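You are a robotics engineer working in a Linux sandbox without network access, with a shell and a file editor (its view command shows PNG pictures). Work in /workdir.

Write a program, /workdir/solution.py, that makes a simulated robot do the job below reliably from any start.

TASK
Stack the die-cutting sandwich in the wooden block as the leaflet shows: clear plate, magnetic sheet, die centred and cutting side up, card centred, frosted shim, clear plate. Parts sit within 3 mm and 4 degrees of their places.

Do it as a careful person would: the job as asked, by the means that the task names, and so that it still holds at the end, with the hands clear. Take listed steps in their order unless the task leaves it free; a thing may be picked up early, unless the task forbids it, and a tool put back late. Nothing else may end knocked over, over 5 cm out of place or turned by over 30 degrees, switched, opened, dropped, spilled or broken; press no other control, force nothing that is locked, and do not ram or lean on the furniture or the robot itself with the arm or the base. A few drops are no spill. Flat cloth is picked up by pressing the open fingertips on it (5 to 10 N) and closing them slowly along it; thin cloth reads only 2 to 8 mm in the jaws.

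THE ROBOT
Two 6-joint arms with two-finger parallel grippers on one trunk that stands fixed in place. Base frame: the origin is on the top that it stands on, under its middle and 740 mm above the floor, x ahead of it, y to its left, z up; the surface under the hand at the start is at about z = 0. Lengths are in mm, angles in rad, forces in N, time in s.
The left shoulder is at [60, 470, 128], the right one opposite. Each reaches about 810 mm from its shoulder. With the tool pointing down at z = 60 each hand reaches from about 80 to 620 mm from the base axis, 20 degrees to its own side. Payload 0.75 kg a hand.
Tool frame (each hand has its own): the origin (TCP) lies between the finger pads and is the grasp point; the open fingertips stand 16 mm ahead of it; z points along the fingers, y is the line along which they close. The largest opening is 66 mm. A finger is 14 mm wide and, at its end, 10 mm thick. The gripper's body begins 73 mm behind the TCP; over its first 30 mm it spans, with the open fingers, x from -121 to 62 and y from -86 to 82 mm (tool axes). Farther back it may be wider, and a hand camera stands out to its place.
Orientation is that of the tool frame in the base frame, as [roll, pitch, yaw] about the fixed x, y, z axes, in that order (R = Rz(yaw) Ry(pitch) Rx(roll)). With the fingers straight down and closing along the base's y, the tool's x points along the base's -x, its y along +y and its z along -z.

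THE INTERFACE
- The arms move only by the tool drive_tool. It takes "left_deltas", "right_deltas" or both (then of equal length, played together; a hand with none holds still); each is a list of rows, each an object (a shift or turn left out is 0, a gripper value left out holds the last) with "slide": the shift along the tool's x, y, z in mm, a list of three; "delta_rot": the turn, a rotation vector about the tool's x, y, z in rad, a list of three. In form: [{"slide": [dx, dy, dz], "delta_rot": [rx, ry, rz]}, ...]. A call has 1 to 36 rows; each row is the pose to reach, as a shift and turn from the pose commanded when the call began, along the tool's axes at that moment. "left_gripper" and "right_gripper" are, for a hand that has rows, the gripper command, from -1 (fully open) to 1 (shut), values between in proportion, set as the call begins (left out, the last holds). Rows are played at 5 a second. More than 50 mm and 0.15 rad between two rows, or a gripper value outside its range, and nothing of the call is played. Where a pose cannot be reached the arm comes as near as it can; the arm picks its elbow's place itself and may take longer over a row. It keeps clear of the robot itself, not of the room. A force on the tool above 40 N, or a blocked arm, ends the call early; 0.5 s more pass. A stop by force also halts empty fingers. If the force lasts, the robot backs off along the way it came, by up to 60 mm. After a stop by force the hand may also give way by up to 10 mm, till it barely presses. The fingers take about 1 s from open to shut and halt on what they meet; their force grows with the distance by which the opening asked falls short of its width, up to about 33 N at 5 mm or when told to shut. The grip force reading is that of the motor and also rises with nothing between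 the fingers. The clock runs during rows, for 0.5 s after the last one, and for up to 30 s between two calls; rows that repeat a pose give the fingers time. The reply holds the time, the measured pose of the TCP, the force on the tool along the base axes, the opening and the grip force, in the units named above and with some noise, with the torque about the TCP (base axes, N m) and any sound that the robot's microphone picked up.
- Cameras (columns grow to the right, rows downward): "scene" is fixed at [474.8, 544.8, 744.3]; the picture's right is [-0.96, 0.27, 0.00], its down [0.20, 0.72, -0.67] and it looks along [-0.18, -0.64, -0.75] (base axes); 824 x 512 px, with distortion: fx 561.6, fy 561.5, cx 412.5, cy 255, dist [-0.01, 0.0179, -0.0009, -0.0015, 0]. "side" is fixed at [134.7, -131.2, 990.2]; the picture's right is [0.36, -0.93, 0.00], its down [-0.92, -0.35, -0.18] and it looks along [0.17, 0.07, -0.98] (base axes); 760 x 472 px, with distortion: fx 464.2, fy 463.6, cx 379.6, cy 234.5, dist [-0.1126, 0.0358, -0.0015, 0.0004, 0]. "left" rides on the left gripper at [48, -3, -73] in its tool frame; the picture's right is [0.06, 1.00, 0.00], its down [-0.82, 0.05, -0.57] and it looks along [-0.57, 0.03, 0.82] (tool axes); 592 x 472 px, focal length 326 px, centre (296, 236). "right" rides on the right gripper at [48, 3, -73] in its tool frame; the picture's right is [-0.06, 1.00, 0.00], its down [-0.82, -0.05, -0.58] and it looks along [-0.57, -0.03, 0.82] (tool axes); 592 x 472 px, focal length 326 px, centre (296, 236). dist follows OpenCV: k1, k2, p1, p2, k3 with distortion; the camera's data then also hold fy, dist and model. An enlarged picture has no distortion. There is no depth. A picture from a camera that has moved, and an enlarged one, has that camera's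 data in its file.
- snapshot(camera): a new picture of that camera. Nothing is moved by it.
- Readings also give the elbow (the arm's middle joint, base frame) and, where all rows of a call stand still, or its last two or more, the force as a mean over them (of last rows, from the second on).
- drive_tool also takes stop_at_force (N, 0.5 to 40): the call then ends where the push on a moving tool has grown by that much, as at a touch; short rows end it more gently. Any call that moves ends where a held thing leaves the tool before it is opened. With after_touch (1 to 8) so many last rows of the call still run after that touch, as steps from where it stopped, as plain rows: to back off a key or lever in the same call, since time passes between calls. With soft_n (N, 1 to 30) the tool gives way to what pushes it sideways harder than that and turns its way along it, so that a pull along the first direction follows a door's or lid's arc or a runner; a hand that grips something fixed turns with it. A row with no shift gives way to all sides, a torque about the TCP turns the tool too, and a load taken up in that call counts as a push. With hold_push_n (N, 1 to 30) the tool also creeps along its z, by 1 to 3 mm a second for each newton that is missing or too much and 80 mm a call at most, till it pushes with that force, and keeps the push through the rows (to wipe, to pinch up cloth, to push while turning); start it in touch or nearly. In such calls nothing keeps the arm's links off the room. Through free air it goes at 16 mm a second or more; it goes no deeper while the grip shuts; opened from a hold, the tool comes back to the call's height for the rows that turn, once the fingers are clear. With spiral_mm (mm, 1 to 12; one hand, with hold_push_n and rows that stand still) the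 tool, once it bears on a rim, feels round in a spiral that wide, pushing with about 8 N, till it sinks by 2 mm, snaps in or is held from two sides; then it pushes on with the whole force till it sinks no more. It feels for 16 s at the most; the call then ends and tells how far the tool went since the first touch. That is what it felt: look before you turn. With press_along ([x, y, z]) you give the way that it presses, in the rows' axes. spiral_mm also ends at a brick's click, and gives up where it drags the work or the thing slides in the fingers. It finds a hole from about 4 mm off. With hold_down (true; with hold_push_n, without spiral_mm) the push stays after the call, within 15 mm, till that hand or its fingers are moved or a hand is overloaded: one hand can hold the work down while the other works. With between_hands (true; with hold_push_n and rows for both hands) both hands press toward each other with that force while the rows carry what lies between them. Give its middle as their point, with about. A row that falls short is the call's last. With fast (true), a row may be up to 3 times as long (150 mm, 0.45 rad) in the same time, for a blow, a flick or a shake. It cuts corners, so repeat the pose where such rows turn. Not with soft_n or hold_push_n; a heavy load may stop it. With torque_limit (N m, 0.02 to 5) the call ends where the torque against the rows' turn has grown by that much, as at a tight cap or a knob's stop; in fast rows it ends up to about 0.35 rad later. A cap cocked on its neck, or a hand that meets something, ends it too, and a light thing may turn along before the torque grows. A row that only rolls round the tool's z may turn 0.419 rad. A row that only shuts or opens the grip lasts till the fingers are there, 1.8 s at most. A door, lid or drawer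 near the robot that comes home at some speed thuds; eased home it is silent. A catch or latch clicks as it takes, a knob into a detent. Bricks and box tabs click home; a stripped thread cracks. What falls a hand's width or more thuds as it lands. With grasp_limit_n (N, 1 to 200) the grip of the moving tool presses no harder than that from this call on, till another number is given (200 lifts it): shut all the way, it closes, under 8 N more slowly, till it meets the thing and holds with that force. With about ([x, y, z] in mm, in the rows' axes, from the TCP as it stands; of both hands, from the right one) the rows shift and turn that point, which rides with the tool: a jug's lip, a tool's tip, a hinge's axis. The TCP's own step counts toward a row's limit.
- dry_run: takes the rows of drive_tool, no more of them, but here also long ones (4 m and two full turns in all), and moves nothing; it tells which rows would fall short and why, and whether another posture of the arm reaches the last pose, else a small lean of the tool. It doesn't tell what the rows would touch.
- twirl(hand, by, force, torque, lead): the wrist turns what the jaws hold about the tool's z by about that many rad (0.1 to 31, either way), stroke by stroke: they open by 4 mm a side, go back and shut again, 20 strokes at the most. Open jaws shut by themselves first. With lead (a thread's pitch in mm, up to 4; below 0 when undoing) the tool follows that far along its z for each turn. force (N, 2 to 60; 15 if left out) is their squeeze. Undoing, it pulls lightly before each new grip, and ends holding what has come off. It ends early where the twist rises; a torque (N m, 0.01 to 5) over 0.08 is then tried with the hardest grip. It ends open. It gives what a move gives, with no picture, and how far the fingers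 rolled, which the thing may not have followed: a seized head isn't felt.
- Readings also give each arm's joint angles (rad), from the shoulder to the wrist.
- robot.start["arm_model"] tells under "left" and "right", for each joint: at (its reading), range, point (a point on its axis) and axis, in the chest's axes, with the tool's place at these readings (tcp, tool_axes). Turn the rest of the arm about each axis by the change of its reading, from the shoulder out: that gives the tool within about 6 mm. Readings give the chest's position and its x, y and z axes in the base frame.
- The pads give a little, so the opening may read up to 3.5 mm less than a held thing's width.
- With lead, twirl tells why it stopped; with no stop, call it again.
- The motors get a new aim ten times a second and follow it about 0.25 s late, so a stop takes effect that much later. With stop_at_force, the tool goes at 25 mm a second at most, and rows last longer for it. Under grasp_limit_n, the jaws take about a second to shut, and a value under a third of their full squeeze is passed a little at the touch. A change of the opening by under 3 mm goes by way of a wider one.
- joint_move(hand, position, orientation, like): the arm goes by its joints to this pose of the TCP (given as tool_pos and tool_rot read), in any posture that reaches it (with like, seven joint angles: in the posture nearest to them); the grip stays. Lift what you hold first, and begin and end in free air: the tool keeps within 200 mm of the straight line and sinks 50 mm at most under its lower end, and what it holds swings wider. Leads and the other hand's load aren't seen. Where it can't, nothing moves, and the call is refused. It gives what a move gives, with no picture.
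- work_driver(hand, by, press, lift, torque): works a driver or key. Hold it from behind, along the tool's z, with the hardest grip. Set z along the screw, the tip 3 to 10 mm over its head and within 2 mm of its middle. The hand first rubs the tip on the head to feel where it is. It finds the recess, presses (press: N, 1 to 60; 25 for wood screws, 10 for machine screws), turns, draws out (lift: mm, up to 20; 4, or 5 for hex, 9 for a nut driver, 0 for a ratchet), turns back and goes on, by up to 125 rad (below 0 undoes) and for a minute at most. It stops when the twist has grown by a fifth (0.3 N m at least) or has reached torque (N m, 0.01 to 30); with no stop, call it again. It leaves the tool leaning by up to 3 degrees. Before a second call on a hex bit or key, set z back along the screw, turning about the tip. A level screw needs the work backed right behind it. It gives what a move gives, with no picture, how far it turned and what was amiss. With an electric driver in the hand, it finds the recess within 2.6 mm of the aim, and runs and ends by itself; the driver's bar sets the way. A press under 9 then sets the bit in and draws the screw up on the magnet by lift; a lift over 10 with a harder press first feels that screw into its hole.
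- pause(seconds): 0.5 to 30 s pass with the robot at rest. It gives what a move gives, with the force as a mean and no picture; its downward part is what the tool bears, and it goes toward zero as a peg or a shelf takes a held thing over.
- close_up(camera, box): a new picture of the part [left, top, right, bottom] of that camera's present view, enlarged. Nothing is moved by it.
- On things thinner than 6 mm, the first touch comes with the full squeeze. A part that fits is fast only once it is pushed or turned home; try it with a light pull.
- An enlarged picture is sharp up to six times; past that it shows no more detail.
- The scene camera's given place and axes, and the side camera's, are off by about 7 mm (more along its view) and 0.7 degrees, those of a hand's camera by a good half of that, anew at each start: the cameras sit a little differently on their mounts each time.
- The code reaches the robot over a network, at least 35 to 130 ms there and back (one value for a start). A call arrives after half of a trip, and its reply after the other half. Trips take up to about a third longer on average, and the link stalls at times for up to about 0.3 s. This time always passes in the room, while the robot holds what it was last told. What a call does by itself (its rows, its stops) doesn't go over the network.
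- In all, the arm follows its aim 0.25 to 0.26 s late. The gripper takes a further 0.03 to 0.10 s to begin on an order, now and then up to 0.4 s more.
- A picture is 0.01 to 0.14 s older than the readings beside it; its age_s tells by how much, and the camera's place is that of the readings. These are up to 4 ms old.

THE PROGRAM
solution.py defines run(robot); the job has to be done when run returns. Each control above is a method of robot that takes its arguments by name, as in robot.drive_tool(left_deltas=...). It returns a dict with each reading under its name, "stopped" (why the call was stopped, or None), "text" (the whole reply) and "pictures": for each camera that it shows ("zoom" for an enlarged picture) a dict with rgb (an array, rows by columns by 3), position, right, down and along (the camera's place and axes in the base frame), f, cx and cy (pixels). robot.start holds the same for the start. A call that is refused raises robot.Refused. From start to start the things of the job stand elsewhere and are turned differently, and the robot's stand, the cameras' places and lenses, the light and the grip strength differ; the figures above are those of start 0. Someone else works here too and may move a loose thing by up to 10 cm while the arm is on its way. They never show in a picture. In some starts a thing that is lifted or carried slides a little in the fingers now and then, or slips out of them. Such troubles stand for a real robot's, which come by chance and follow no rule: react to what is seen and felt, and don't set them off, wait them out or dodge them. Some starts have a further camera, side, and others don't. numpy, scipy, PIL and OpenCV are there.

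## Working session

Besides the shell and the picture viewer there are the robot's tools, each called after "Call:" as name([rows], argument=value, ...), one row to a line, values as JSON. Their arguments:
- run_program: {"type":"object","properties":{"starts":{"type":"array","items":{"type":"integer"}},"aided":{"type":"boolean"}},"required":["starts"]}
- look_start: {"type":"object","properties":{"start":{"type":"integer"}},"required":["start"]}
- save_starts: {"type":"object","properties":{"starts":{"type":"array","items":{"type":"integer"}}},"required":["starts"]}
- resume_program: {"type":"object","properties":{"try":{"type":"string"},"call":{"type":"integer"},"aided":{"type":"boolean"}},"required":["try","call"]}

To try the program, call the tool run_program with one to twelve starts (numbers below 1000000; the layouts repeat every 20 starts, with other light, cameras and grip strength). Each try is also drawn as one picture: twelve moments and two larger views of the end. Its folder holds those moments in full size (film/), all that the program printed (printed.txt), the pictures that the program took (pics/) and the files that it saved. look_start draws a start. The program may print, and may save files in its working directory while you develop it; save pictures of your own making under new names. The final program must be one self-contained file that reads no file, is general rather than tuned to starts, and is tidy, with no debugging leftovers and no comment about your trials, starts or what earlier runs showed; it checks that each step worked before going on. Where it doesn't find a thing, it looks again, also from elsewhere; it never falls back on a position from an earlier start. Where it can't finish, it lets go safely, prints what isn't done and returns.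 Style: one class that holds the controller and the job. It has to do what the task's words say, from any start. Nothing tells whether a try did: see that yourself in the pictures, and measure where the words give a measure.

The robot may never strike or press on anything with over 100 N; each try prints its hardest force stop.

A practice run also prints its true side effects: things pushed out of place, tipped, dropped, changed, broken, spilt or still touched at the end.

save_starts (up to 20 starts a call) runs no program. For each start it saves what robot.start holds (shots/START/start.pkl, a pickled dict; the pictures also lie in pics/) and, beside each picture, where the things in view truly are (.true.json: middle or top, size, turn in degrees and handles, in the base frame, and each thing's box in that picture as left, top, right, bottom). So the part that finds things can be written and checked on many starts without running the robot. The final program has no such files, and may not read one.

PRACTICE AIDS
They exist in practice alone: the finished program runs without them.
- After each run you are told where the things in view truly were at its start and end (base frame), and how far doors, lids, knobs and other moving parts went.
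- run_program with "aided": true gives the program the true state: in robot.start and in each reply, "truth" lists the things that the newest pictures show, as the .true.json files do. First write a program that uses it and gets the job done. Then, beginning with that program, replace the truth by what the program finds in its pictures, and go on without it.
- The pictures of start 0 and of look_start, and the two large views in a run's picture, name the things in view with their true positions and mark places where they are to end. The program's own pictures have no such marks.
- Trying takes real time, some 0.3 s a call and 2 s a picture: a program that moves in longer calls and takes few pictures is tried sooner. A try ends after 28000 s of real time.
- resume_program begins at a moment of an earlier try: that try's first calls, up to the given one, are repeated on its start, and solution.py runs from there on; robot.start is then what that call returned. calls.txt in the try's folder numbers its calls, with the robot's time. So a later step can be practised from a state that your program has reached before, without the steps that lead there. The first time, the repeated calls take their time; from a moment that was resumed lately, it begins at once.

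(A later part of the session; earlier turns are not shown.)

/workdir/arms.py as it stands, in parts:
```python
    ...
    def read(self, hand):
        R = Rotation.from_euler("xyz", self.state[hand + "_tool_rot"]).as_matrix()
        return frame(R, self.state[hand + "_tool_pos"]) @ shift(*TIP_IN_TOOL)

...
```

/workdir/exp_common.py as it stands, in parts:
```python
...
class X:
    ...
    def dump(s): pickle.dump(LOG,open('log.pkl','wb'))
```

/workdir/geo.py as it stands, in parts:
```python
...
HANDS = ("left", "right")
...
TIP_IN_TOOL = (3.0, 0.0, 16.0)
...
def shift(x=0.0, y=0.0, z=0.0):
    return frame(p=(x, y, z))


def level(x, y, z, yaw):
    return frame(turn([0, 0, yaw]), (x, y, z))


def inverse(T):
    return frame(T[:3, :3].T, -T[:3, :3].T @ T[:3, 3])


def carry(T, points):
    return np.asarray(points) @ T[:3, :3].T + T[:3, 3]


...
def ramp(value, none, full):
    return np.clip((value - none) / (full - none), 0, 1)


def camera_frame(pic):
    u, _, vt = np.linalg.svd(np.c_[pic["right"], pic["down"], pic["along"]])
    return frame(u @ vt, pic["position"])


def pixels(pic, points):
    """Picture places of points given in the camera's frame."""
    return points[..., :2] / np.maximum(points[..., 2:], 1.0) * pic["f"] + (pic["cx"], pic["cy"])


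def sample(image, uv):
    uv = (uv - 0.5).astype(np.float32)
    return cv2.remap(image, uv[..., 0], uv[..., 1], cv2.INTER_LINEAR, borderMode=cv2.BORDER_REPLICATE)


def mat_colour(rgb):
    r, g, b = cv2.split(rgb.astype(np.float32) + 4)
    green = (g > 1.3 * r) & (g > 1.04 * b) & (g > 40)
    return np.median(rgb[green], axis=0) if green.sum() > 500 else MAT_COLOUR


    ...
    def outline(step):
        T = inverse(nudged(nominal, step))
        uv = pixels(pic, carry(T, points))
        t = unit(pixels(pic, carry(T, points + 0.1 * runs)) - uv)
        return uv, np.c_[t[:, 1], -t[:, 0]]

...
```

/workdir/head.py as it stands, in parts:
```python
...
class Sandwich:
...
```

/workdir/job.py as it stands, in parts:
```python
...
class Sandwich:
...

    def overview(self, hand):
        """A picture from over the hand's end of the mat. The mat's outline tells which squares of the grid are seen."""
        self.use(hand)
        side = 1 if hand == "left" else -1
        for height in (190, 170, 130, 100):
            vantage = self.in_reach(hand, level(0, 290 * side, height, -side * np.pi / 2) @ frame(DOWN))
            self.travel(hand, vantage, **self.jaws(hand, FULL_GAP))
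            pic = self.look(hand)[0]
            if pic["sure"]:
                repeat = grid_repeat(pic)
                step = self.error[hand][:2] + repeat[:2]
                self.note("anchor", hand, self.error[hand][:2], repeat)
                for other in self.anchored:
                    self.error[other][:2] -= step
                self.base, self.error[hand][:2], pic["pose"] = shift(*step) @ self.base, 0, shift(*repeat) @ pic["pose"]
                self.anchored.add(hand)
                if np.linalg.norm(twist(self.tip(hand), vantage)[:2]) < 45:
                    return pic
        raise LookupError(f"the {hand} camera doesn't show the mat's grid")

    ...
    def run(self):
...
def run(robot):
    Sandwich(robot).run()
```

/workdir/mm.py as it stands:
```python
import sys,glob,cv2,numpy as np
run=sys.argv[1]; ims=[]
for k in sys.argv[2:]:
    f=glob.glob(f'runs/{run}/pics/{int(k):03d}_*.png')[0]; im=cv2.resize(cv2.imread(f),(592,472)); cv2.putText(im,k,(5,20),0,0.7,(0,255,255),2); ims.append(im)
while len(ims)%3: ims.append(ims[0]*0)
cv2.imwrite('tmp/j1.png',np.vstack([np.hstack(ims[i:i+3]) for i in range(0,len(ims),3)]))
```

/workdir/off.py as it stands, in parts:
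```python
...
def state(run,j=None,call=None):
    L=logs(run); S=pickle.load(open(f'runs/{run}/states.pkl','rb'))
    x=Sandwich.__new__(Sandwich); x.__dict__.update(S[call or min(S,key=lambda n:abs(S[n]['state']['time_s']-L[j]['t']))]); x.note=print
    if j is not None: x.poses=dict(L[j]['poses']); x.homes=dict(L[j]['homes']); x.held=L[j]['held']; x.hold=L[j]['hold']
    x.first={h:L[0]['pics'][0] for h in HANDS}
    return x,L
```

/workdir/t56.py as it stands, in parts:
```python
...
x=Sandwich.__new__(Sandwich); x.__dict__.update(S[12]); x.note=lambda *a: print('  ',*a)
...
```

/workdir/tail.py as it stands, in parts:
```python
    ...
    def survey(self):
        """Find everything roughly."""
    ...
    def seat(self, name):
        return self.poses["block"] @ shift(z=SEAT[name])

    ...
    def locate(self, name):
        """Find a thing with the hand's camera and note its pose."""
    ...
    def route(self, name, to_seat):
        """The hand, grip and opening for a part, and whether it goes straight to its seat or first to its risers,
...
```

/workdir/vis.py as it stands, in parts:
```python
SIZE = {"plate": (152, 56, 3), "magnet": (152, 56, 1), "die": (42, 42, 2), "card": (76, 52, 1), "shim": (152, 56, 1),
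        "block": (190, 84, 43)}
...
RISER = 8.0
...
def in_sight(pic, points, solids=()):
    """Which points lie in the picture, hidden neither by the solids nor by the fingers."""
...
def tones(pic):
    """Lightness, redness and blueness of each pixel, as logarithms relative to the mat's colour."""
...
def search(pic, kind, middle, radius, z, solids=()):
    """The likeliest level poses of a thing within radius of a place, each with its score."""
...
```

```bash
cd /workdir && sed -n 19,68p geo.py; sed -n 137,171p vis.py; cat >> t56.py <<'EOF'
print(x.poses['die']); print(p)
for k,v in x.poses.items(): print(k,np.linalg.svd(v[:3,:3])[1])
EOF
python t56.py | tail -16
```

```text
def turn(w):
    return Rotation.from_rotvec(w).as_matrix()


def frame(R=np.eye(3), p=(0, 0, 0)):
    T = np.eye(4)
    T[:3, :3], T[:3, 3] = R, p
    return T


def shift(x=0.0, y=0.0, z=0.0):
    return frame(p=(x, y, z))


def level(x, y, z, yaw):
    return frame(turn([0, 0, yaw]), (x, y, z))


def inverse(T):
    return frame(T[:3, :3].T, -T[:3, :3].T @ T[:3, 3])


def carry(T, points):
    return np.asarray(points) @ T[:3, :3].T + T[:3, 3]


def yaw_of(T):
    return np.arctan2(T[1, 0], T[0, 0])


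def wrap(angle, period=2 * np.pi):
    return (angle + period / 2) % period - period / 2


def unit(v):
    return v / np.maximum(np.linalg.norm(v, axis=-1, keepdims=True), 1e-9)


def twist(A, B):
    """Shift and turn, along the common axes, that lead from pose A to pose B."""
    return np.r_[B[:3, 3] - A[:3, 3], Rotation.from_matrix(B[:3, :3] @ A[:3, :3].T).as_rotvec()]


def nudged(T, step):
    return frame(turn(step[3:]) @ T[:3, :3], T[:3, 3] + step[:3])


def ramp(value, none, full):
    return np.clip((value - none) / (full - none), 0, 1)

def die_patch(pic, pose, span):
    """The fine detail of the picture's tones, laid on the plane of a die's face."""
    places = np.mgrid[-span:span + 1, -span:span + 1, 1.2:2][..., 0].transpose(1, 2, 0)
    return band_passed(sample(tones(pic), pixels(pic, carry(inverse(pic["pose"]) @ pose, places))))


def die_near(pic, pose, radius, turns):
    """How much of the die's pattern a blend of the tones explains at best in a pose's plane, and at which pose."""
    detail = die_patch(pic, pose, radius + 24).transpose(2, 0, 1)[None]
    yaws = (np.arange(turns) / turns - 0.5) * np.pi / 3
    disc, patterns = np.float32(DIE_DISC)[None, None], np.array([die_pattern(yaw) for yaw in yaws])[:, None]
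    spread = fftconvolve(detail * detail.swapaxes(0, 1), disc, "valid", (2, 3)).transpose(2, 3, 0, 1)
    met = fftconvolve(detail, patterns, "valid", (2, 3)).transpose(2, 3, 1, 0)
    scores = (met * np.linalg.solve(spread + 0.5 * np.eye(3), met)).sum(2)
    x, y, k = np.unravel_index(np.argmax(scores), scores.shape)
    return scores.max(), pose @ level(x - radius, y - radius, 0, yaws[k])


def fit_die(pics, pose, reach):
    """As fit, but by the die's pattern."""
    pose = die_near(pics[0], pose, int(reach[0]), 12)[1]
    free = np.eye(6)[np.nonzero(reach)] * (1, 1, 1, 0.05, 0.05, 0.05)
    pattern, step = die_pattern(0.0)[DIE_DISC], np.zeros(len(free))

    def misfit(change):
        patches = [die_patch(pic, pose @ nudged(np.eye(4), (step + change) @ free), 24)[DIE_DISC] for pic in pics]
        return np.concatenate([pattern - A @ np.linalg.solve(A.T @ A + 0.5 * np.eye(3), A.T @ pattern) for A in patches])

    for _ in range(10):
        J = np.array([misfit(0.2 * e) - misfit(-0.2 * e) for e in np.eye(len(free))]).T / 0.4
        step -= np.clip(np.linalg.solve(J.T @ J + 1e-4 * np.eye(len(free)), J.T @ misfit(0)), -2, 2)
    explained = max(1 - (misfit(0) ** 2).sum() / len(pics), 0)
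    return pose @ nudged(np.eye(4), step @ free), (np.sqrt(explained) - 0.3) / 0.55


route ('left', 12) (np.float64(0.014807791701947254), 'left')
[[ 0. -1.  0. 75.]
 [ 1.  0.  0. 61.]
 [ 0.  0.  1.  8.]
 [ 0.  0.  0.  1.]]
[[ 0.   -1.    0.   75.11]
 [ 1.    0.    0.   60.11]
 [ 0.    0.    1.    8.  ]
 [ 0.    0.    0.    1.  ]]
lower plate [1. 1. 1.]
upper plate [1. 1. 1.]
magnet [1. 1. 1.]
die [1. 1. 1.]
card [1. 1. 1.]
shim [1. 1. 1.]
block [1. 1. 1.]
```

```bash
cd /workdir && ls runs/065_start805/pics | grep png | sort -n | head -24 | xargs; ls runs/066_start805/pics | grep png | sort -n | head -14 | xargs; cat > t57.py <<'EOF'
import pickle, json, cv2, sys, glob, numpy as np, time
src=''.join(open(f).read() for f in ('geo.py','vis.py','head.py','arms.py','tail.py'))
exec(src)
np.set_printoptions(precision=2,suppress=True,linewidth=200)
S=pickle.load(open('runs/066_start805/states.pkl','rb'))
x=Sandwich.__new__(Sandwich); x.__dict__.update(S[min(S)]); x.note=lambda *a: print('  ',*a)
files=sorted((f for f in glob.glob('runs/065_start805/pics/*.png') if 'zoom' not in f and '/000_' not in f), key=lambda f:int(f.split('/')[-1].split('_')[0]))
def load(f):
    j=json.load(open(f[:-3]+'json'))
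    pic={k:(np.array(v) if isinstance(v,list) else v) for k,v in j.items()}
    pic['rgb']=cv2.imread(f)[...,::-1].copy()
    return pic
class R:
    def snapshot(self,camera):
        while camera not in files[0]: files.pop(0)
        f=files.pop(0); pic=load(f); print('PIC',f.split('/')[-1])
        T=camera_frame(pic)@inverse(x.nominal[camera])@inverse(shift(*TIP_IN_TOOL))
        x.state[camera+'_tool_pos']=T[:3,3]; x.state[camera+'_tool_rot']=Rotation.from_matrix(T[:3,:3]).as_euler('xyz'); x.state[camera+'_finger_gap']=66
        return {'pictures':{camera:pic}}
x.robot=R(); x.travel=x.park=x.calibrate=x.find_mat=lambda *a,**k:None
x.first={h:load(f'runs/065_start805/pics/000_{h}.png') for h in HANDS}
x.survey(); print(x.error)
x.hand='right'; x.locate('block')
x.poses['lower plate']=x.seat('lower plate'); x.poses['magnet']=x.seat('magnet')
while '143_' not in files[0]: files.pop(0)
x.locate('magnet'); print(x.poses['block'])
x.hand='left'
for k in range(4):
    x.locate('die'); print(x.error['left'], x.poses['die'][:3,3]); print('route', x.route('die',True)[::2]); files.pop(0)
EOF
python t57.py
```

```text
000_left.png 000_right.png 000_scene.png 000_side.png 001_zoom.png 005_left.png 009_right.png 012_right.png 015_right.png 017_right.png 020_right.png 032_right.png 035_right.png 036_zoom.png 044_right.png 045_zoom.png 055_right.png 060_right.png 061_zoom.png 068_right.png 069_zoom.png 080_right.png 083_right.png 086_right.png
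000_left.png 000_right.png 000_scene.png 000_side.png 001_zoom.png 005_left.png 009_right.png 012_right.png 015_right.png 017_right.png 021_right.png 034_right.png 039_right.png 040_zoom.png
PIC 005_left.png
   anchor left [-9.53 -1.12] [0 0 0]
PIC 009_right.png
   anchor right [ 2.43 -4.03] [0 0 0]
   plan lower plate 0.41595846710150475 right [-0.  0.  0.] [0. 0.] 180.0 12 7.0
   survey ('lower', [-76, -206], 90) ('upper', [74, -8], 90) ('magne', [56, -210], 90) ('die', [75, 61], 90) ('card', [76, -46], 90) ('shim', [56, 210], 90) ('block', [-67, -57], 6)
{'left': array([-2.43,  4.03, -1.48, -0.01,  0.01,  0.06]), 'right': array([ 0.  ,  0.  , -1.26, -0.02,  0.02, -0.05])}
PIC 012_right.png
   recognise block [-66.69 -54.02   0.  ] [0.   0.   6.76] 0.7925531914893617
PIC 143_right.png
   recognise magnet [-67.63 -55.53  29.  ] [0.   0.   6.13] 0.7674418604651163
   OFFSET magnet [-1.1  -0.09  0.    0.    0.   -0.27] True
[[  0.99  -0.11   0.   -66.55]
 [  0.11   0.99   0.   -55.32]
 [  0.     0.     1.     0.  ]
 [  0.     0.     0.     1.  ]]
PIC 148_left.png
   recognise die [74.67 60.63 11.  ] [ 0.    0.   89.96] 1.194577435799026
   options ([75, 60, 10, 1], 1.1) ([75, 61, 11, 0], 1.2) ([169, 13, 2, 47], -0.19) ([75, 60, 10, 1], 1.1) ([75, 61, 11, 0], 1.2)
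   seek die 1 [74.67 60.63 11.  ] [  0.     0.   -29.99] 1.1956919659312357
PIC 150_left.png
   options ([75, 60, 8, 1], 1.08) ([74, 60, 11, 0], 1.0) ([4, -13, 23, 43], -0.08) ([75, 60, 8, 1], 1.08) ([74, 60, 11, 0], 1.0)
   seek die 2 [75.09 60.11  8.24] [  0.24  -0.51 -29.96] 1.0794000293968926
[-1.06  6.71 -2.34  0.    0.02  0.06] [75.09 60.11  8.24]
route (None, None)
PIC 167_left.png
   recognise die [86.63 73.3   8.35] [-18.    17.86  87.4 ] 1.1667678936634787
   options ([87, 73, 8, 21], 1.07) ([87, 73, 9, 24], 1.16) ([159, 36, 24, 50], -0.19) ([87, 73, 8, 21], 1.07) ([87, 73, 9, 24], 1.16)
   seek die 1 [86.61 73.33  8.58] [-23.46  -6.86 -30.84] 1.1622495458243034
PIC 169_left.png
   options ([87, 73, 7, 19], 0.97) ([86, 73, 9, 24], 0.95) ([17, -1, -3, 46], -0.25) ([87, 73, 7, 19], 0.97) ([86, 73, 9, 24], 0.95)
   seek die 2 [86.69 73.06  7.08] [-19.52  -0.92 -31.27] 0.9741531196423153
[-1.21  6.29 -2.21 -0.    0.02  0.06] [86.69 73.06  7.08]
   plan die 5.116231188076851 left [ 0.07 -0.01  0.43] [ 9.96 -1.44] -15.000000000000018 12 5.5
route (None, None)
PIC 185_left.png
   recognise die [92.17 84.67  4.4 ] [-4.94 13.94 88.4 ] 1.1621519785806749
   options ([92, 85, 6, 14], 1.08) ([92, 85, 6, 17], 1.17) ([156, 39, 27, 45], -0.2) ([92, 85, 7, 14], 1.08) ([92, 85, 6, 17], 1.17)
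   seek die 1 [92.04 84.86  5.9 ] [-16.53  -3.94 -30.83] 1.1716241223584067
PIC 188_left.png
   options ([92, 85, 5, 12], 1.03) ([92, 85, 6, 17], 1.06) ([24, 19, 21, 47], -0.28) ([92, 85, 5, 12], 1.03) ([92, 85, 6, 17], 1.06)
   seek die 2 [91.91 84.69  5.94] [-16.51  -4.68 -31.34] 1.0619389245904782
[-1.26  6.31 -2.2  -0.    0.02  0.06] [91.91 84.69  5.94]
   plan die 7.293532258965537 left [ 0.33  0.06 -0.88] [10.89  2.08] -15.000000000000018 12 3.4650651677237203
route (None, None)
PIC 203_left.png
   recognise die [104.77  87.7    0.  ] [ 0.    0.   86.85] 1.2147267035123694
   options ([105, 88, 2, 2], 1.12) ([105, 88, 0, 0], 1.21) ([105, 88, 0, 0], 1.21) ([167, 22, 25, 40], -0.15) ([105, 88, 2, 2], 1.12) ([105, 88, 0, 0], 1.21) ([105, 88, 0, 0], 1.21)
   seek die 1 [104.77  87.69   0.  ] [  0.     0.   -33.14] 1.2134085481313586
PIC 206_left.png
   options ([105, 88, 0, 0], 1.11) ([105, 88, 0, 0], 1.21) ([105, 88, 0, 0], 1.21) ([30, 21, 7, 47], -0.28) ([105, 88, 0, 0], 1.11) ([105, 88, 0, 0], 1.21) ([105, 88, 0, 0], 1.21)
   seek die 2 [104.85  87.72   0.  ] [  0.     0.   -33.16] 1.2088987774358073
[-1.23  6.13 -2.06 -0.    0.02  0.06] [104.85  87.72   0.  ]
   plan die 11.66316558378655 left [0. 0. 0.] [0. 0.] -15.000000000000014 12 0.0
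route (None, None)
```

```bash
cd /workdir && sed -n '/^def tones/,/^def band_passed/p;/^def edge_strength/,/^def flattened/p;/^def flattened/,/^def is_green/p;/^def search/,/^def edge_tables/p' vis.py; python mm.py 066_start805 5 9 34 39 40 21
```

```text
def tones(pic):
    """Lightness, redness and blueness of each pixel, as logarithms relative to the mat's colour."""
    if "tones" not in pic:
        usual = mat_colour(pic.get("whole", pic["rgb"]))
        soft = cv2.GaussianBlur(pic["rgb"].astype(np.float32), (0, 0), 0.8)
        r, g, b = cv2.split(np.log((soft + 3) / np.float32(usual + 3)))
        pic["tones"] = cv2.merge([g, r - g, b - g])
    return pic["tones"]


def likeness(kind, tone):
    """How much, from 0 to 1, these tones look like a thing of this kind."""
    light, red, blue = np.moveaxis(tone, -1, 0)
    if kind == "block":
        return ramp(red - blue, 0.25, 0.8) * ramp(red, 0.2, 0.45)
    if kind == "card":
        return ramp(blue - 0.5 * red, 0.08, 0.2) * ramp(red, 0.45, 0.25) * ramp(light, -0.7, -0.3)
    if kind == "magnet":
        return ramp(red, 0.15, 0.4) * ramp(light, -0.2, -0.55) * ramp(blue, -0.05, 0.1)
    if kind == "plate":
        return ramp(red + blue, -0.1, 0.4)
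    bright = ramp(light, -0.3, 0.1) if kind == "shim" else ramp(light, -0.8, -0.4)
    return ramp(red, 0.15, 0.35) * ramp(blue, -0.02, 0.1) * bright


def band_passed(image):
def edge_strength(pic, kind, uv, normal, offsets, veiled):
    """How much of an edge of this kind of thing lies at each offset (pixels, outward) from each place."""
    def across(image, gap):
        places = [uv[:, None] + normal[:, None] * (offsets + side * gap)[:, None] for side in (-1, 1)]
        along = np.c_[-normal[:, 1], normal[:, 0]][:, None]
        return [sum(sample(image, p + k * along) for k in (-1.5, 0, 1.5)) / 3 for p in places]

    if "soft" not in pic:
        pic["soft"] = cv2.GaussianBlur(pic["rgb"].astype(np.float32), (0, 0), 0.8)
    if veiled:
        light, red, _ = np.moveaxis(np.subtract(*across(cv2.GaussianBlur(tones(pic), (0, 0), 1.0), 1.5)), -1, 0)
        return np.maximum(-red, 0) * (np.abs(light) < 0.08) / 0.012
    if kind == "plate":
        inner, outer = across(tones(pic), 1.5)
        wide = np.mean([np.subtract(*across(tones(pic), gap))[..., 2] for gap in (3.0, 4.5, 6.0)], axis=0)
        bluer = (inner - outer)[..., 2] * np.clip(0.1 + wide / 0.06, 0.1, 1) / 0.04
        inner, outer = inner[..., 0], outer[..., 0]
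        dimmer = np.minimum((outer - inner) / 0.1, 1.5) * ramp(outer, 0.2, 0.4) * ramp(inner, -0.05, 0.1)
        return np.maximum(np.maximum(bluer, dimmer), 0)
    inner, outer = across(tones(pic), 2.5)
    belongs = 1.0 if kind == "block" else 0.15 + 0.85 * likeness(kind, inner)
    inner, outer = across(pic["soft"], 1.0)
    return belongs * np.linalg.norm(inner - outer, axis=-1) / 22


def fit(pics, kind, pose, reach, solids=(), veiled=False, either_side=False):
    """The pose, within reach (shift and turn along the thing's own axes), at which its edges meet the pictures' best,
    and the share of the edges in sight that do so."""
    if kind == "die":
        return fit_die(pics, pose, reach)
    reach, free = np.array(reach, float), np.nonzero(reach)[0]
    rng = np.random.default_rng(0)

    def placed(step):
        return pose @ nudged(np.eye(4), step)

    def observe(step, span, pitch):
        rows, T = [], placed(step)
        for pic in pics:
            view = inverse(pic["pose"]) @ T
            points, runs = outline(kind, inverse(view)[:3, 3])
            keep = in_sight(pic, carry(T, points), list(solids) + (boxes(kind, T, -0.3) if kind == "block" else []))
            points, runs = points[keep], runs[keep]
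            uv = pixels(pic, carry(view, points))
            t = unit(pixels(pic, carry(view, points + 0.1 * runs)) - uv)
            normal = np.c_[-t[:, 1], t[:, 0]]
            shifted = (inverse(pic["pose"]) @ placed(step + 1e-4 * e) for e in np.eye(6)[free])
            J = np.array([((pixels(pic, carry(each, points)) - uv) * normal).sum(1) / 1e-4 for each in shifted]).T
            if kind == "plate":
                rim = np.abs(((pixels(pic, carry(view, points + (0, 0, 3))) - uv) * normal).sum(1, keepdims=True))
                uv = uv + normal * np.clip(1.1 - 0.2 * rim, 0, 1)  # a narrow rim blurs outward
            if keep.any():
                offsets = np.arange(-span, span + 0.01, pitch)
                rows.append((edge_strength(pic, kind, uv, normal, offsets, veiled), J, np.rint(runs[:, 0])))
        return [np.concatenate(column) for column in zip(*rows)] if sum(len(row[1]) for row in rows) >= 20 else None

    step = np.zeros(6)
    for share in (1.0, 0.25):
        seen = observe(step, 90, 1.0)
        if seen is None:
            return pose, 0.0
        strength, J, _ = seen
        strength = np.tanh(strength / 1.5)
        tries = rng.uniform(-1, 1, (12000, len(free))) * reach[free] * share
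        for blur, scatter in ((2.0, 0.1), (1.2, 0.04), (0.6, 0.015), (0.3, 0.0)):
            table = cv2.GaussianBlur(strength, (0, 1), blur)
            at = np.clip(np.rint(tries @ J.T).astype(int) + 90, 0, 180)
            score = table[np.arange(len(J)), at].mean(1) - 0.02 * (((tries + step[free]) / reach[free]) ** 2).mean(1)
            best = tries[np.argsort(-score)[:150]]
            jitter = rng.normal(0, scatter, (3000, len(free))) * reach[free] * share
            tries = np.vstack([best, np.repeat(best, 20, 0) + jitter])
        step[free] += best[0]
    prior = np.diag(reach[free] ** -2.0)
    for span in (3.0, 2.5, 2.0, 2.0):
        seen = observe(step, span, 0.125)
        if seen is None:
            return pose, 0.0
        strength, J, side = seen
        miss, peak = strength.argmax(1) * 0.125 - span, np.tanh(strength.max(1) / 1.5)
        peak[np.abs(miss) > span - 0.1] = 0
        change = np.zeros(len(free))
        for _ in range(5):
            w = peak ** 2 / (1 + ((miss - J @ change) / (0.3 * span)) ** 2) ** 2
            change = np.linalg.solve(J.T @ (J * w[:, None]) + prior, J.T @ (w * miss) - prior @ step[free])
        step[free] += change
    met = (peak > 0.3) & (np.abs(miss - J @ change) < (1.6 if kind == "plate" else 1.2))
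    groups = [side == 0, side != 0] if either_side or kind in ("block", "plate") else [side == 0, side > 0, side < 0]
    return placed(step), min(met[group].sum() / max(group.sum(), 10) for group in groups)


def flattened(pic, middle, radius, z, solids=(), pitch=2.0):
def flattened(pic, middle, radius, z, solids=(), pitch=2.0):
    """The picture's tones laid on a level square, which of them are in sight, and their places."""
    axis = np.arange(-radius, radius + 0.1, pitch)
    places = np.dstack([*np.meshgrid(middle[0] + axis, middle[1] + axis), np.full((len(axis),) * 2, z)])
    seen = in_sight(pic, places.reshape(-1, 3), solids).reshape(places.shape[:2])
    return sample(tones(pic), pixels(pic, carry(inverse(pic["pose"]), places))), seen, places


def is_green(tone):
def search(pic, kind, middle, radius, z, solids=()):
    """The likeliest level poses of a thing within radius of a place, each with its score."""
    height = SIZE[kind][2]
    tone, seen, places = flattened(pic, middle, radius + SIZE[kind][0] / 2 + 10, z + height / 2, solids)
    like = likeness(kind, tone)
    if kind == "plate":
        greenish = (np.abs(tone[..., 1]) < 0.42) & (np.abs(tone[..., 2]) < 0.22)
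        seen &= cv2.erode(np.uint8(greenish), np.ones((3, 3))) > 0
        like = 3 * (like - 0.2)
    like, seen = (like * seen).astype(np.float32), seen.astype(np.float32)
    sight = np.r_[middle[:2], z] - pic["pose"][:3, 3]
    cube = np.array(list(itertools.product((-1, 1), repeat=3)))
    yaws, scores = np.arange(0, np.pi, np.pi / 30)[:1 if kind == "die" else None], []
    half_span = int(0.3 * SIZE[kind][0] + (26 if kind == "block" else 10))
    for yaw in yaws:
        shape = np.zeros((2 * half_span + 1,) * 2, np.uint8)
        for pose, half in boxes(kind, level(0, 0, -height / 2, yaw)):
            corners = carry(pose, outline(kind, sight)[0] - (0, 0, 1) if kind == "die" else cube * half)
            corners = (corners - np.outer(corners[:, 2] / sight[2], sight))[:, :2] / 2 + half_span
            cv2.fillConvexPoly(shape, cv2.convexHull(np.int32(corners * 16)), 1, shift=4)
        ring = np.float32(cv2.dilate(shape, np.ones((9, 9))) - shape)
        inside = np.float32(shape - cv2.erode(shape, np.ones((9, 9))) if kind in ("block", "plate") else shape)
        within, around, known = (cv2.filter2D(image, -1, k / k.sum(), borderType=cv2.BORDER_CONSTANT)
                                 for image, k in ((like, inside), (like, ring), (seen, ring)))
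        scores.append(within - np.maximum(around, 0) / np.maximum(known, 0.5))
    best, turned = np.max(scores, 0), yaws[np.argmax(scores, 0)]
    best[np.linalg.norm(places[..., :2] - middle[:2], axis=-1) > radius] = -1
    found = []
    for _ in range(4):
        at = np.unravel_index(np.argmax(best), best.shape)
        found.append((best[at], level(*places[at][:2], z, turned[at])))
        best[np.linalg.norm(places - places[at], axis=-1) < 50] = -1
    return found


def edge_tables(pic, kind):
```

View /workdir/tmp/j1.png

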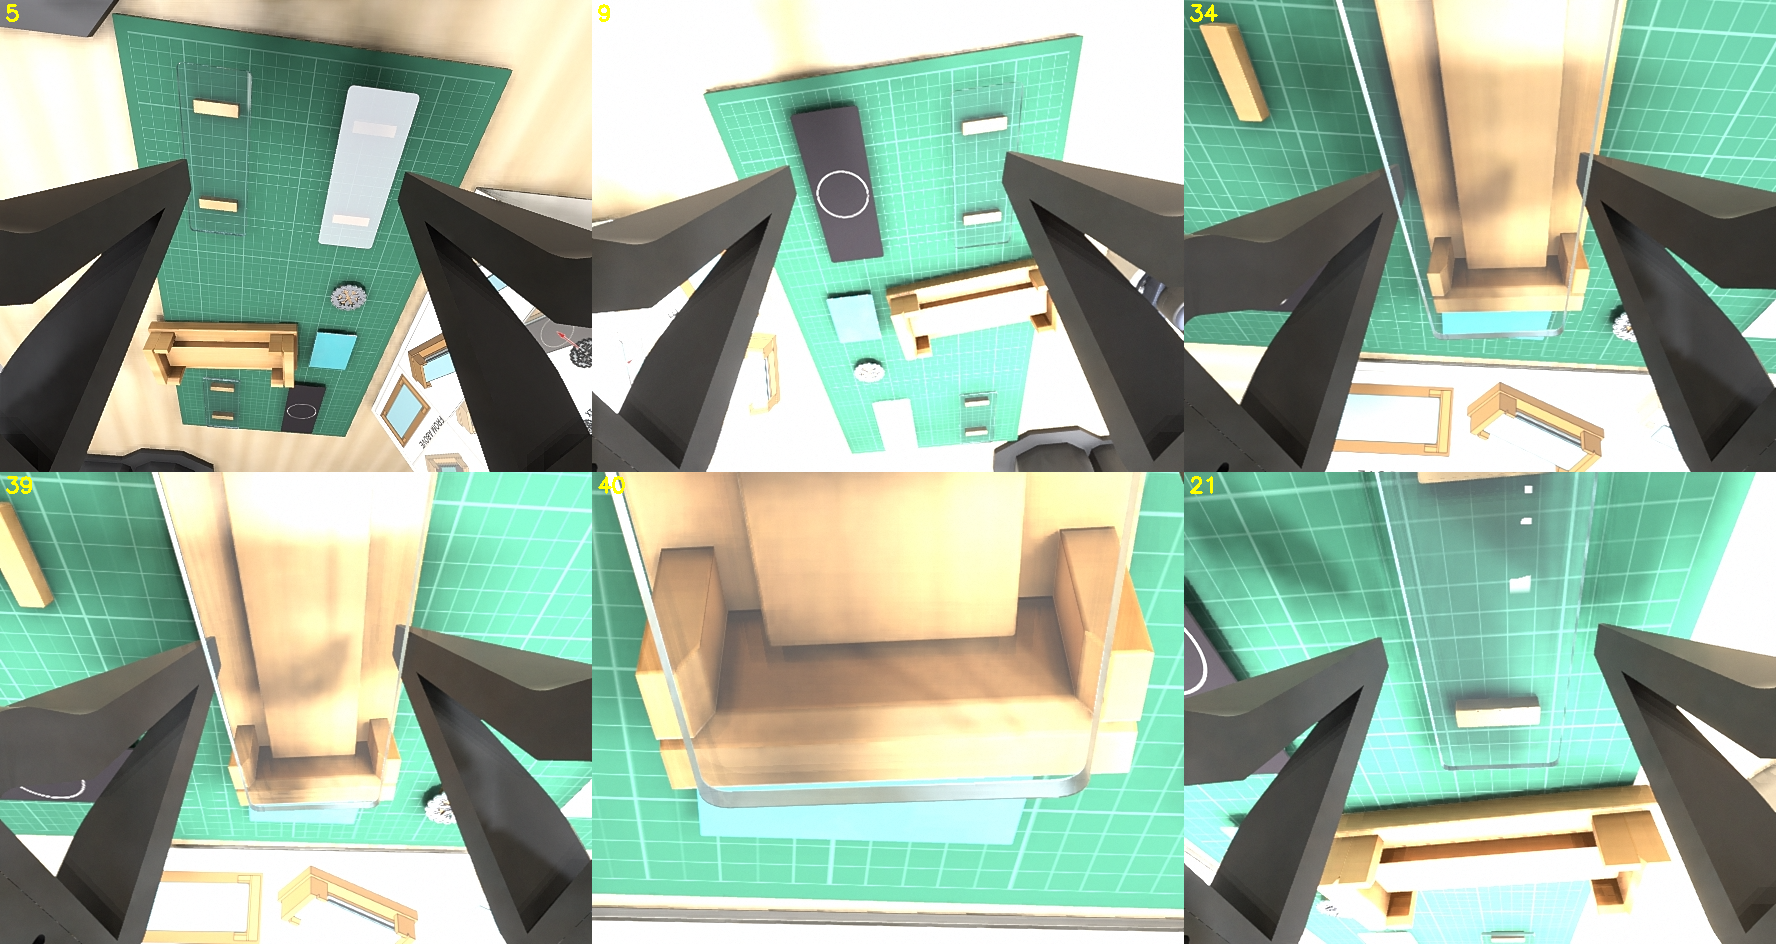

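```bash
cd /workdir && grep ">>\|slid\|held\|gate\|look #\|guide" runs/066_start805/trace.txt | sed 's/  */ /g; s/True.*tip/tip/' | cut -c1-110 | sed -n 8,52p
```

```text
80 look #6 c26 place carry_over tip [-65.88 -59.07 57.88] gap 55.5
80 held [-0.85 -0.07 0.15 0. 0.28 0.11] 0.77 55.5
88 look #7 c31 place sight_in tip [-66.04 -54.5 45.29] gap 55.5
88 slid? [-3.76 0.1 2.27 4.82 -4.85 2.1 ] 0.65 0.08
88 held [-3.76 0.1 2.27 4.82 -4.85 2.1 ] 0.65 55.5
88 guide block [-0.54 0.91 0. 0. 0. -0.01] 0.69
 >> 35 drive_tool plate2 (-1.1 -0.9) z [46.0, 51.0] yaw 0 tilt 1
 >> 36 drive_tool plate2 (-1.1 -0.9) z [43.0, 51.0] yaw 0 tilt 2
 >> 37 drive_tool plate2 (-1.1 -0.9) z [42.0, 51.0] yaw 0 tilt 2
 >> 38 drive_tool plate2 (-1.1 -0.9) z [40.0, 50.0] yaw 0 tilt 3
96 look #8 c40 place sight_in tip [-65.62 -53.47 27.23] gap 55.5
96 slid? [ 3.19 -0.32 -2.6 -5.32 1.96 -1.99] 0.88 0.25
96 held [ 3.19 -0.32 -2.6 -5.32 1.96 -1.99] 0.88 55.5
96 guide block [ 0.08 0.34 0. 0. 0. -0. ] 0.66
 >> 41 drive_tool plate (-0.0 0.0) z [35.0, 46.0] yaw 0 tilt 3
 >> 42 drive_tool plate (-0.0 0.0) z [35.0, 44.0] yaw 0 tilt 2
 >> 43 drive_tool plate (1.0 -0.1) z [35.0, 44.0] yaw 0 tilt 2
101 gate lower plate [ 0.35 1.58 -0.12] [ 0.51 2.95 -0.79]
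104 look #9 c46 place carry_over tip [-71.34 -56.55 60.43] gap 55.5
104 slid? [ 4.8 -0.65 0.59 5. 0.76 -0. ] 0.77 0.2
104 held [ 4.8 -0.65 0.59 5. 0.76 -0. ] 0.77 55.5
110 look #10 c50 place sight_in tip [-71.82 -54.71 43.24] gap 55.5
110 slid? [11.24 -0.37 0.58 3.9 0.01 0.08] 0.67 0.0
110 held [11.24 -0.37 0.58 3.9 0.01 0.08] 0.67 55.5
110 guide block [-0.04 -0.6 0. 0. 0. 0.01] 0.71
 >> 53 drive_tool plate2 (10.8 -2.1) z [44.0, 60.0] yaw -1 tilt 5
 >> 54 drive_tool plate2 (10.8 -2.1) z [40.0, 60.0] yaw -1 tilt 6
 >> 55 drive_tool plate (10.8 -2.1) z [36.0, 59.0] yaw -1 tilt 7
116 look #11 c57 place sight_in tip [-78.08 -54.48 28.99] gap 55.5
116 slid? [-14.05 0.38 -0.61 -3.21 6.23 -0.75] 0.6 0.0
116 held [-14.05 0.38 -0.61 -3.21 6.23 -0.75] 0.6 55.5
116 guide block [ 0.07 -0.4 0. 0. 0. 0.01] 0.74
 >> 58 drive_tool plate (10.8 -2.1) z [35.0, 59.0] yaw -1 tilt 8
 >> 61 drive_tool plate (10.8 -2.1) z [35.0, 58.0] yaw -1 tilt 7
 >> 62 drive_tool plate (10.8 -2.1) z [35.0, 58.0] yaw -1 tilt 7
123 gate lower plate [ 9.6 0.07 -4.34] [-0.02 -6.36 0.79]
126 look #12 c65 place carry_over tip [-67.43 -57.32 49.78] gap 55.5
126 slid? [ 0.91 -0.37 1.64 4.98 0.5 0.07] 0.78 0.33
126 held [ 0.91 -0.37 1.64 4.98 0.5 0.07] 0.78 55.5
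129 look #13 c68 place sight_in tip [-68.1 -54.27 43.29] gap 55.5
129 slid? [-2.39 -0.19 0.87 3.16 0.13 0.02] 0.83 0.52
129 held [-2.39 -0.19 0.87 3.16 0.13 0.02] 0.83 55.5
129 guide block [ 0.38 -0.33 0. 0. 0. -0.01] 0.74
 >> 72 drive_tool plate2 (1.0 -0.1) z [46.0, 58.0] yaw 0 tilt 8
135 look #14 c74 place sight_in tip [-66.1 -55.58 32.57] gap 55.5
```

```bash
cd /workdir && cat > t58.py <<'EOF'
"""collect the overview pictures of all harness runs, one per start number, and their plate candidates"""
import pickle, glob, sys, numpy as np
src=''.join(open(f).read() for f in ('geo.py','vis.py'))
exec(src)
seen={}
for f in sorted(glob.glob('runs/0[4-6]*/log000.pkl'),reverse=True):
    s=f.split('start')[1].split('/')[0]
    if s in seen: continue
    L=pickle.load(open(f,'rb'))
    ov=[e for e in L[:4] if 'overview' in e['who'] and 'survey' in e['who']]
    if len(ov)<2: continue
    t0=pickle.load(open(f.replace('log000','truth'),'rb'))[0]
    seen[s]=([{k:v for k,v in e['pics'][0].items() if k not in('truth',)} for e in (ov[0],ov[-1])],t0)
pickle.dump(seen,open('tmp/overviews.pkl','wb')); print(len(seen),*seen)
EOF
time python t58.py
```

```text
56 805 731 728 724 721 720 719 729 718 717 716 705 704 703 702 701 700 608 526 520 534 533 528 525 523 521 519 513 509 508 507 504 501 404 410 405 417 416 414 411 406 403 402 318 313 310 305 302 239 233 228 227 221 212 204 200
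real	0m6.436s
user	0m1.543s
sys	0m4.647s
```

```bash
cd /workdir && cat > t59.py <<'EOF'
import pickle, glob, sys, numpy as np, json
src=''.join(open(f).read() for f in ('geo.py','vis.py'))
exec(src)
np.set_printoptions(precision=2,suppress=True,linewidth=200)
O=pickle.load(open('tmp/overviews.pkl','rb'))
keys=sorted(O)[int(sys.argv[1])::2]
out={}
for s in keys:
    pics,t0=O[s]
    out[s]={k:[[(sc,p) for sc,p in search(pic,k,np.zeros(2),340,0 if k=='block' else RISER)] for pic in pics] for k in SIZE}
    out[s]['mat']=[mat_colour(p['rgb']) for p in pics]
pickle.dump(out,open(f'tmp/cands{sys.argv[1]}.pkl','wb'))
EOF
time (OMP_NUM_THREADS=1 timeout 500 python t59.py 0 & OMP_NUM_THREADS=1 timeout 500 python t59.py 1; wait); sed -n 85,96p geo.py
```

```text
def mat_colour(rgb):
    r, g, b = cv2.split(rgb.astype(np.float32) + 4)
    green = (g > 1.3 * r) & (g > 1.04 * b) & (g > 40)
    return np.median(rgb[green], axis=0) if green.sum() > 500 else MAT_COLOUR


def mat_mask(rgb):
    """Where the mat shows, whatever the camera's colour cast."""
    r, g, b = cv2.split((cv2.GaussianBlur(rgb.astype(np.float32), (0, 0), 1.0) + 4) * MAT_COLOUR / mat_colour(rgb))
    return (g > 1.12 * r) & (g > 1.08 * b) & (g > 25) & (g - b > 0.3 * (g - r))


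real	8m20.024s
user	15m57.150s
sys	0m30.470s
```

```bash
cd /workdir && cat > t59.py <<'EOF'
import pickle, glob, sys, numpy as np, json, time
src=''.join(open(f).read() for f in ('geo.py','vis.py'))
exec(src)
np.set_printoptions(precision=2,suppress=True,linewidth=200)
O=pickle.load(open('tmp/overviews.pkl','rb'))
print(sorted((int(mat_colour(p['rgb'])[1]),s+'lr'[i]) for s in O for i,p in enumerate(O[s][0]))[-14:])
print(sorted((int(mat_colour(p['rgb'])[1]),s+'lr'[i]) for s in O for i,p in enumerate(O[s][0]))[:6])
import cProfile,pstats
pic=O['805'][0][1]
cProfile.run("search(pic,'plate',np.zeros(2),340,RISER)",'tmp/prof')
pstats.Stats('tmp/prof').sort_stats('cumtime').print_stats(8)
print(O['805'][1][1])
EOF
timeout 100 python t59.py | grep -v "^$" | cut -c1-330; sed -n '/^def in_sight/,/^def tones/p' vis.py
```

```text
[(135, '520r'), (136, '704r'), (137, '313l'), (137, '508r'), (140, '724l'), (140, '728r'), (141, '805l'), (142, '406r'), (143, '200r'), (145, '204r'), (145, '313r'), (145, '501l'), (145, '501r'), (240, '805r')]
[(90, '410l'), (91, '608l'), (92, '504l'), (98, '523l'), (98, '717l'), (99, '318l')]
Tue Dec 22 06:32:57 2026    tmp/prof
         2364 function calls in 3.336 seconds
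   Ordered by: cumulative time
   List reduced from 128 to 8 due to restriction <8>
   ncalls  tottime  percall  cumtime  percall filename:lineno(function)
        1    0.000    0.000    3.336    3.336 {built-in method builtins.exec}
        1    0.000    0.000    3.336    3.336 <string>:1(<module>)
        1    0.045    0.045    3.336    3.336 <string>:518(search)
      120    0.004    0.000    2.837    0.024 <string>:540(<genexpr>)
       90    2.828    0.031    2.828    0.031 {filter2D}
        1    0.001    0.001    0.178    0.178 <string>:486(flattened)
      136    0.176    0.001    0.176    0.001 {method 'reduce' of 'numpy.ufunc' objects}
{'name': 'narrow cutting plate', 'centre': [197.0, 284.0, 19.0], 'size': [152.0, 56.0, 3.0], 'yaw': -91.0, 'tilt': 0, 'foot_top_z': [17.0, 20.0]}
def in_sight(pic, points, solids=()):
    """Which points lie in the picture, hidden neither by the solids nor by the fingers."""
    seen = carry(inverse(pic["pose"]), points)
    uv = pixels(pic, seen)
    clear = (seen[:, 2] > 20) & (uv > 3).all(1) & (uv < np.subtract(pic["rgb"].shape[1::-1], 3)).all(1)
    for solid in solids:
        enter, leave = crossing(solid, pic["pose"][:3, 3], points - pic["pose"][:3, 3])
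        clear &= (enter >= leave) | (leave > 1)
    for side in (-1, 1) if "mount" in pic else ():
        rim = carry(inverse(pic["mount"]), (FINGER_OUTLINE + (0, pic["gap"] / 2, 0)) * (1, side, 1))
        walls = side * unit(np.cross(rim[[0, 2, 3]], rim[[1, 3, 4]]))
        clear &= (unit(seen) @ walls.T).max(1) > 0.015
    return clear


def tones(pic):
```

```bash
cd /workdir && cat > t59.py <<'EOF'
import pickle, glob, sys, numpy as np, json, time
src=''.join(open(f).read() for f in ('geo.py','vis.py'))
exec(src)
np.set_printoptions(precision=2,suppress=True,linewidth=200)
O=pickle.load(open('tmp/overviews.pkl','rb'))
keys=['805','501','204','313','410','608','504','523','717','318','702','703','716','719'][int(sys.argv[1])::2]
for s in keys:
    pics,t0=O[s]
    row=[]
    for i,pic in enumerate(pics):
        for sc,p in search(pic,'plate',np.zeros(2),340,RISER):
            true=np.hypot(p[0,3]+75,abs(p[1,3])-210)<12
            pts=carry(p,np.mgrid[-1:1:2j,-8:8:9j,-12:12:5j].reshape(3,-1).T@np.array([[45,0,0],[1,0,0],[0,1,0]]))
            t=sample(tones(pic),pixels(pic,carry(inverse(pic['pose']),pts)))
            wood=(ramp(t[:,1],0.3,0.5)*ramp(t[:,0],-0.3,0)*in_sight(pic,pts)).reshape(2,9,5).mean(2).max(1).min()
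            row.append((round(float(sc),2),'T' if true else 'f',round(float(wood),1),'lr'[i],int(p[0,3]),int(p[1,3])))
    print(s,*['%s %s w%s %s(%d,%d)'%r for r in sorted(row,reverse=True)[:7]],sep=' | ',flush=True)
if sys.argv[1]=='0':
    gaps=[]
    for s in O:
        t0=O[s][1]; b=[t for t in t0 if 'block' in t['name']]
        if not b: continue
        B=level(*b[0]['centre'][:2],0,np.radians(b[0]['yaw']))
        for t in t0:
            if 'plate' in t['name']:
                P=carry(inverse(B)@level(*t['centre'][:2],0,np.radians(t['yaw'])),outline('plate',(0,0,1000))[0])
                gaps.append(round(np.linalg.norm(np.maximum(np.abs(P[:,:2])-(95,42),0),axis=1).min()))
    print(sorted(gaps)[:12])
EOF
time (OMP_NUM_THREADS=1 timeout 100 python t59.py 0 > tmp/a.txt & OMP_NUM_THREADS=1 timeout 100 python t59.py 1; wait; cat tmp/a.txt)
```

```text
Traceback (most recent call last):
  File "/workdir/t59.py", line 15, in <module>
    wood=(ramp(t[:,1],0.3,0.5)*ramp(t[:,0],-0.3,0)*in_sight(pic,pts)).reshape(2,9,5).mean(2).max(1).min()
               ~^^^^^
IndexError: index 1 is out of bounds for axis 1 with size 1
Traceback (most recent call last):
  File "/workdir/t59.py", line 15, in <module>
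    wood=(ramp(t[:,1],0.3,0.5)*ramp(t[:,0],-0.3,0)*in_sight(pic,pts)).reshape(2,9,5).mean(2).max(1).min()
               ~^^^^^
IndexError: index 1 is out of bounds for axis 1 with size 1

real	0m4.506s
user	0m7.467s
sys	0m1.266s
```

```bash
cd /workdir && sed -i "s/carry(inverse(pic\['pose'\]),pts)))$/carry(inverse(pic['pose']),pts)))[:,0]/" t59.py && sed -n 80,84p geo.py && time (OMP_NUM_THREADS=1 timeout 100 python t59.py 0 > tmp/a.txt & OMP_NUM_THREADS=1 timeout 100 python t59.py 1; wait; cat tmp/a.txt)
```

```text
def sample(image, uv):
    uv = (uv - 0.5).astype(np.float32)
    return cv2.remap(image, uv[..., 0], uv[..., 1], cv2.INTER_LINEAR, borderMode=cv2.BORDER_REPLICATE)


501 | 0.93 T w1.0 l(-74,-206) | 0.8 T w1.0 r(-74,204) | 0.68 T w1.0 r(-74,-208) | 0.63 T w1.0 l(-74,208) | 0.54 f w0.0 r(-74,154) | 0.53 f w0.0 l(-74,-152) | 0.43 f w0.0 r(-52,252)
313 | 1.05 T w1.0 l(-74,-206) | 0.88 T w1.0 l(-74,208) | 0.84 T w1.0 r(-74,-208) | 0.76 T w1.0 r(-76,204) | 0.55 f w0.0 l(-74,-154) | 0.52 f w0.0 l(-74,258) | 0.47 f w0.0 r(-74,-258)
608 | 0.9 T w1.0 l(-74,210) | 0.86 T w1.0 l(-74,-204) | 0.85 T w1.0 r(-74,-208) | 0.58 T w1.0 r(-76,202) | 0.49 f w0.0 r(-74,-258) | 0.43 f w0.0 l(-74,156) | 0.42 f w0.0 l(-74,-152)
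523 | 0.9 T w1.0 r(-74,-208) | 0.76 T w0.8 l(-74,210) | 0.73 T w1.0 r(-74,202) | 0.51 T w1.0 l(-74,-204) | 0.45 f w0.0 l(-74,160) | 0.43 f w0.0 r(-74,-258) | 0.43 f w0.0 l(-76,-262)
318 | 0.93 T w1.0 r(-74,-208) | 0.9 T w1.0 l(-74,208) | 0.83 T w1.0 l(-76,-204) | 0.78 T w1.0 r(-76,202) | 0.54 f w0.0 r(-76,-258) | 0.47 f w0.0 r(-74,-158) | 0.45 f w0.0 l(-74,258)
703 | 0.92 T w1.0 r(-76,-208) | 0.67 T w1.0 r(-74,204) | 0.56 f w0.6 l(-124,210) | 0.49 f w0.0 r(-76,-258) | 0.41 f w0.0 r(-76,-156) | 0.36 f w0.0 l(-122,-192) | 0.34 f w0.0 l(-126,-264)
719 | 1.06 f w1.0 l(-74,-254) | 0.94 f w1.0 l(-74,158) | 0.83 T w1.0 r(-74,206) | 0.75 T w1.0 r(-74,-208) | 0.57 f w0.0 l(-74,-198) | 0.49 T w0.0 l(-74,208) | 0.48 f w0.0 r(-74,152)
805 | 0.94 T w1.0 l(-76,-206) | 0.74 f w0.4 r(74,-8) | 0.74 T w1.0 l(-74,208) | 0.71 f w0.0 r(74,-58) | 0.67 T w1.0 r(-76,206) | 0.65 f w0.0 r(-52,254) | 0.49 f w0.0 l(-76,-152)
204 | 0.89 T w1.0 l(-74,-206) | 0.79 T w1.0 r(-74,206) | 0.77 T w0.4 l(-76,208) | 0.61 T w1.0 r(-74,-208) | 0.57 f w0.0 r(-66,256) | 0.51 f w0.0 r(-74,154) | 0.5 f w0.0 l(-74,-152)
410 | 0.75 T w1.0 l(-74,208) | 0.67 T w1.0 l(-76,-204) | 0.62 T w1.0 r(-76,-208) | 0.56 T w1.0 r(-76,204) | 0.42 f w0.0 l(-76,258) | 0.4 f w0.0 l(-76,156) | 0.35 f w0.0 r(-76,-258)
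504 | 1.02 T w1.0 l(-74,-204) | 0.94 T w1.0 r(-76,204) | 0.9 T w1.0 l(-74,208) | 0.71 T w1.0 r(-74,-208) | 0.62 f w0.0 l(-74,-150) | 0.58 f w0.0 r(-74,152) | 0.48 f w0.0 l(-74,258)
717 | 0.77 T w1.0 l(-74,208) | 0.77 T w1.0 l(-76,-204) | 0.64 T w1.0 r(-74,-208) | 0.52 T w1.0 r(-76,204) | 0.38 f w0.0 l(112,-204) | 0.34 f w0.0 r(-30,252) | 0.32 f w0.0 l(-30,-252)
702 | 0.85 T w1.0 l(-74,208) | 0.78 T w1.0 l(-74,-202) | 0.72 T w0.6 r(-74,-208) | 0.67 T w1.0 r(-74,204) | 0.47 f w0.0 l(-76,258) | 0.46 f w0.0 l(-76,-150) | 0.44 f w0.0 r(-74,-258)
716 | 0.88 T w1.0 r(-76,-208) | 0.77 T w1.0 l(-76,-204) | 0.77 T w0.8 l(-74,210) | 0.73 T w1.0 r(-76,202) | 0.49 f w0.0 r(-76,-258) | 0.45 f w0.0 r(-74,-156) | 0.41 f w0.0 l(-30,-252)
[13, 13, 14, 14, 15, 15, 15, 17, 17, 17, 17, 17]
real	0m39.078s
user	1m14.761s
sys	0m2.371s
```

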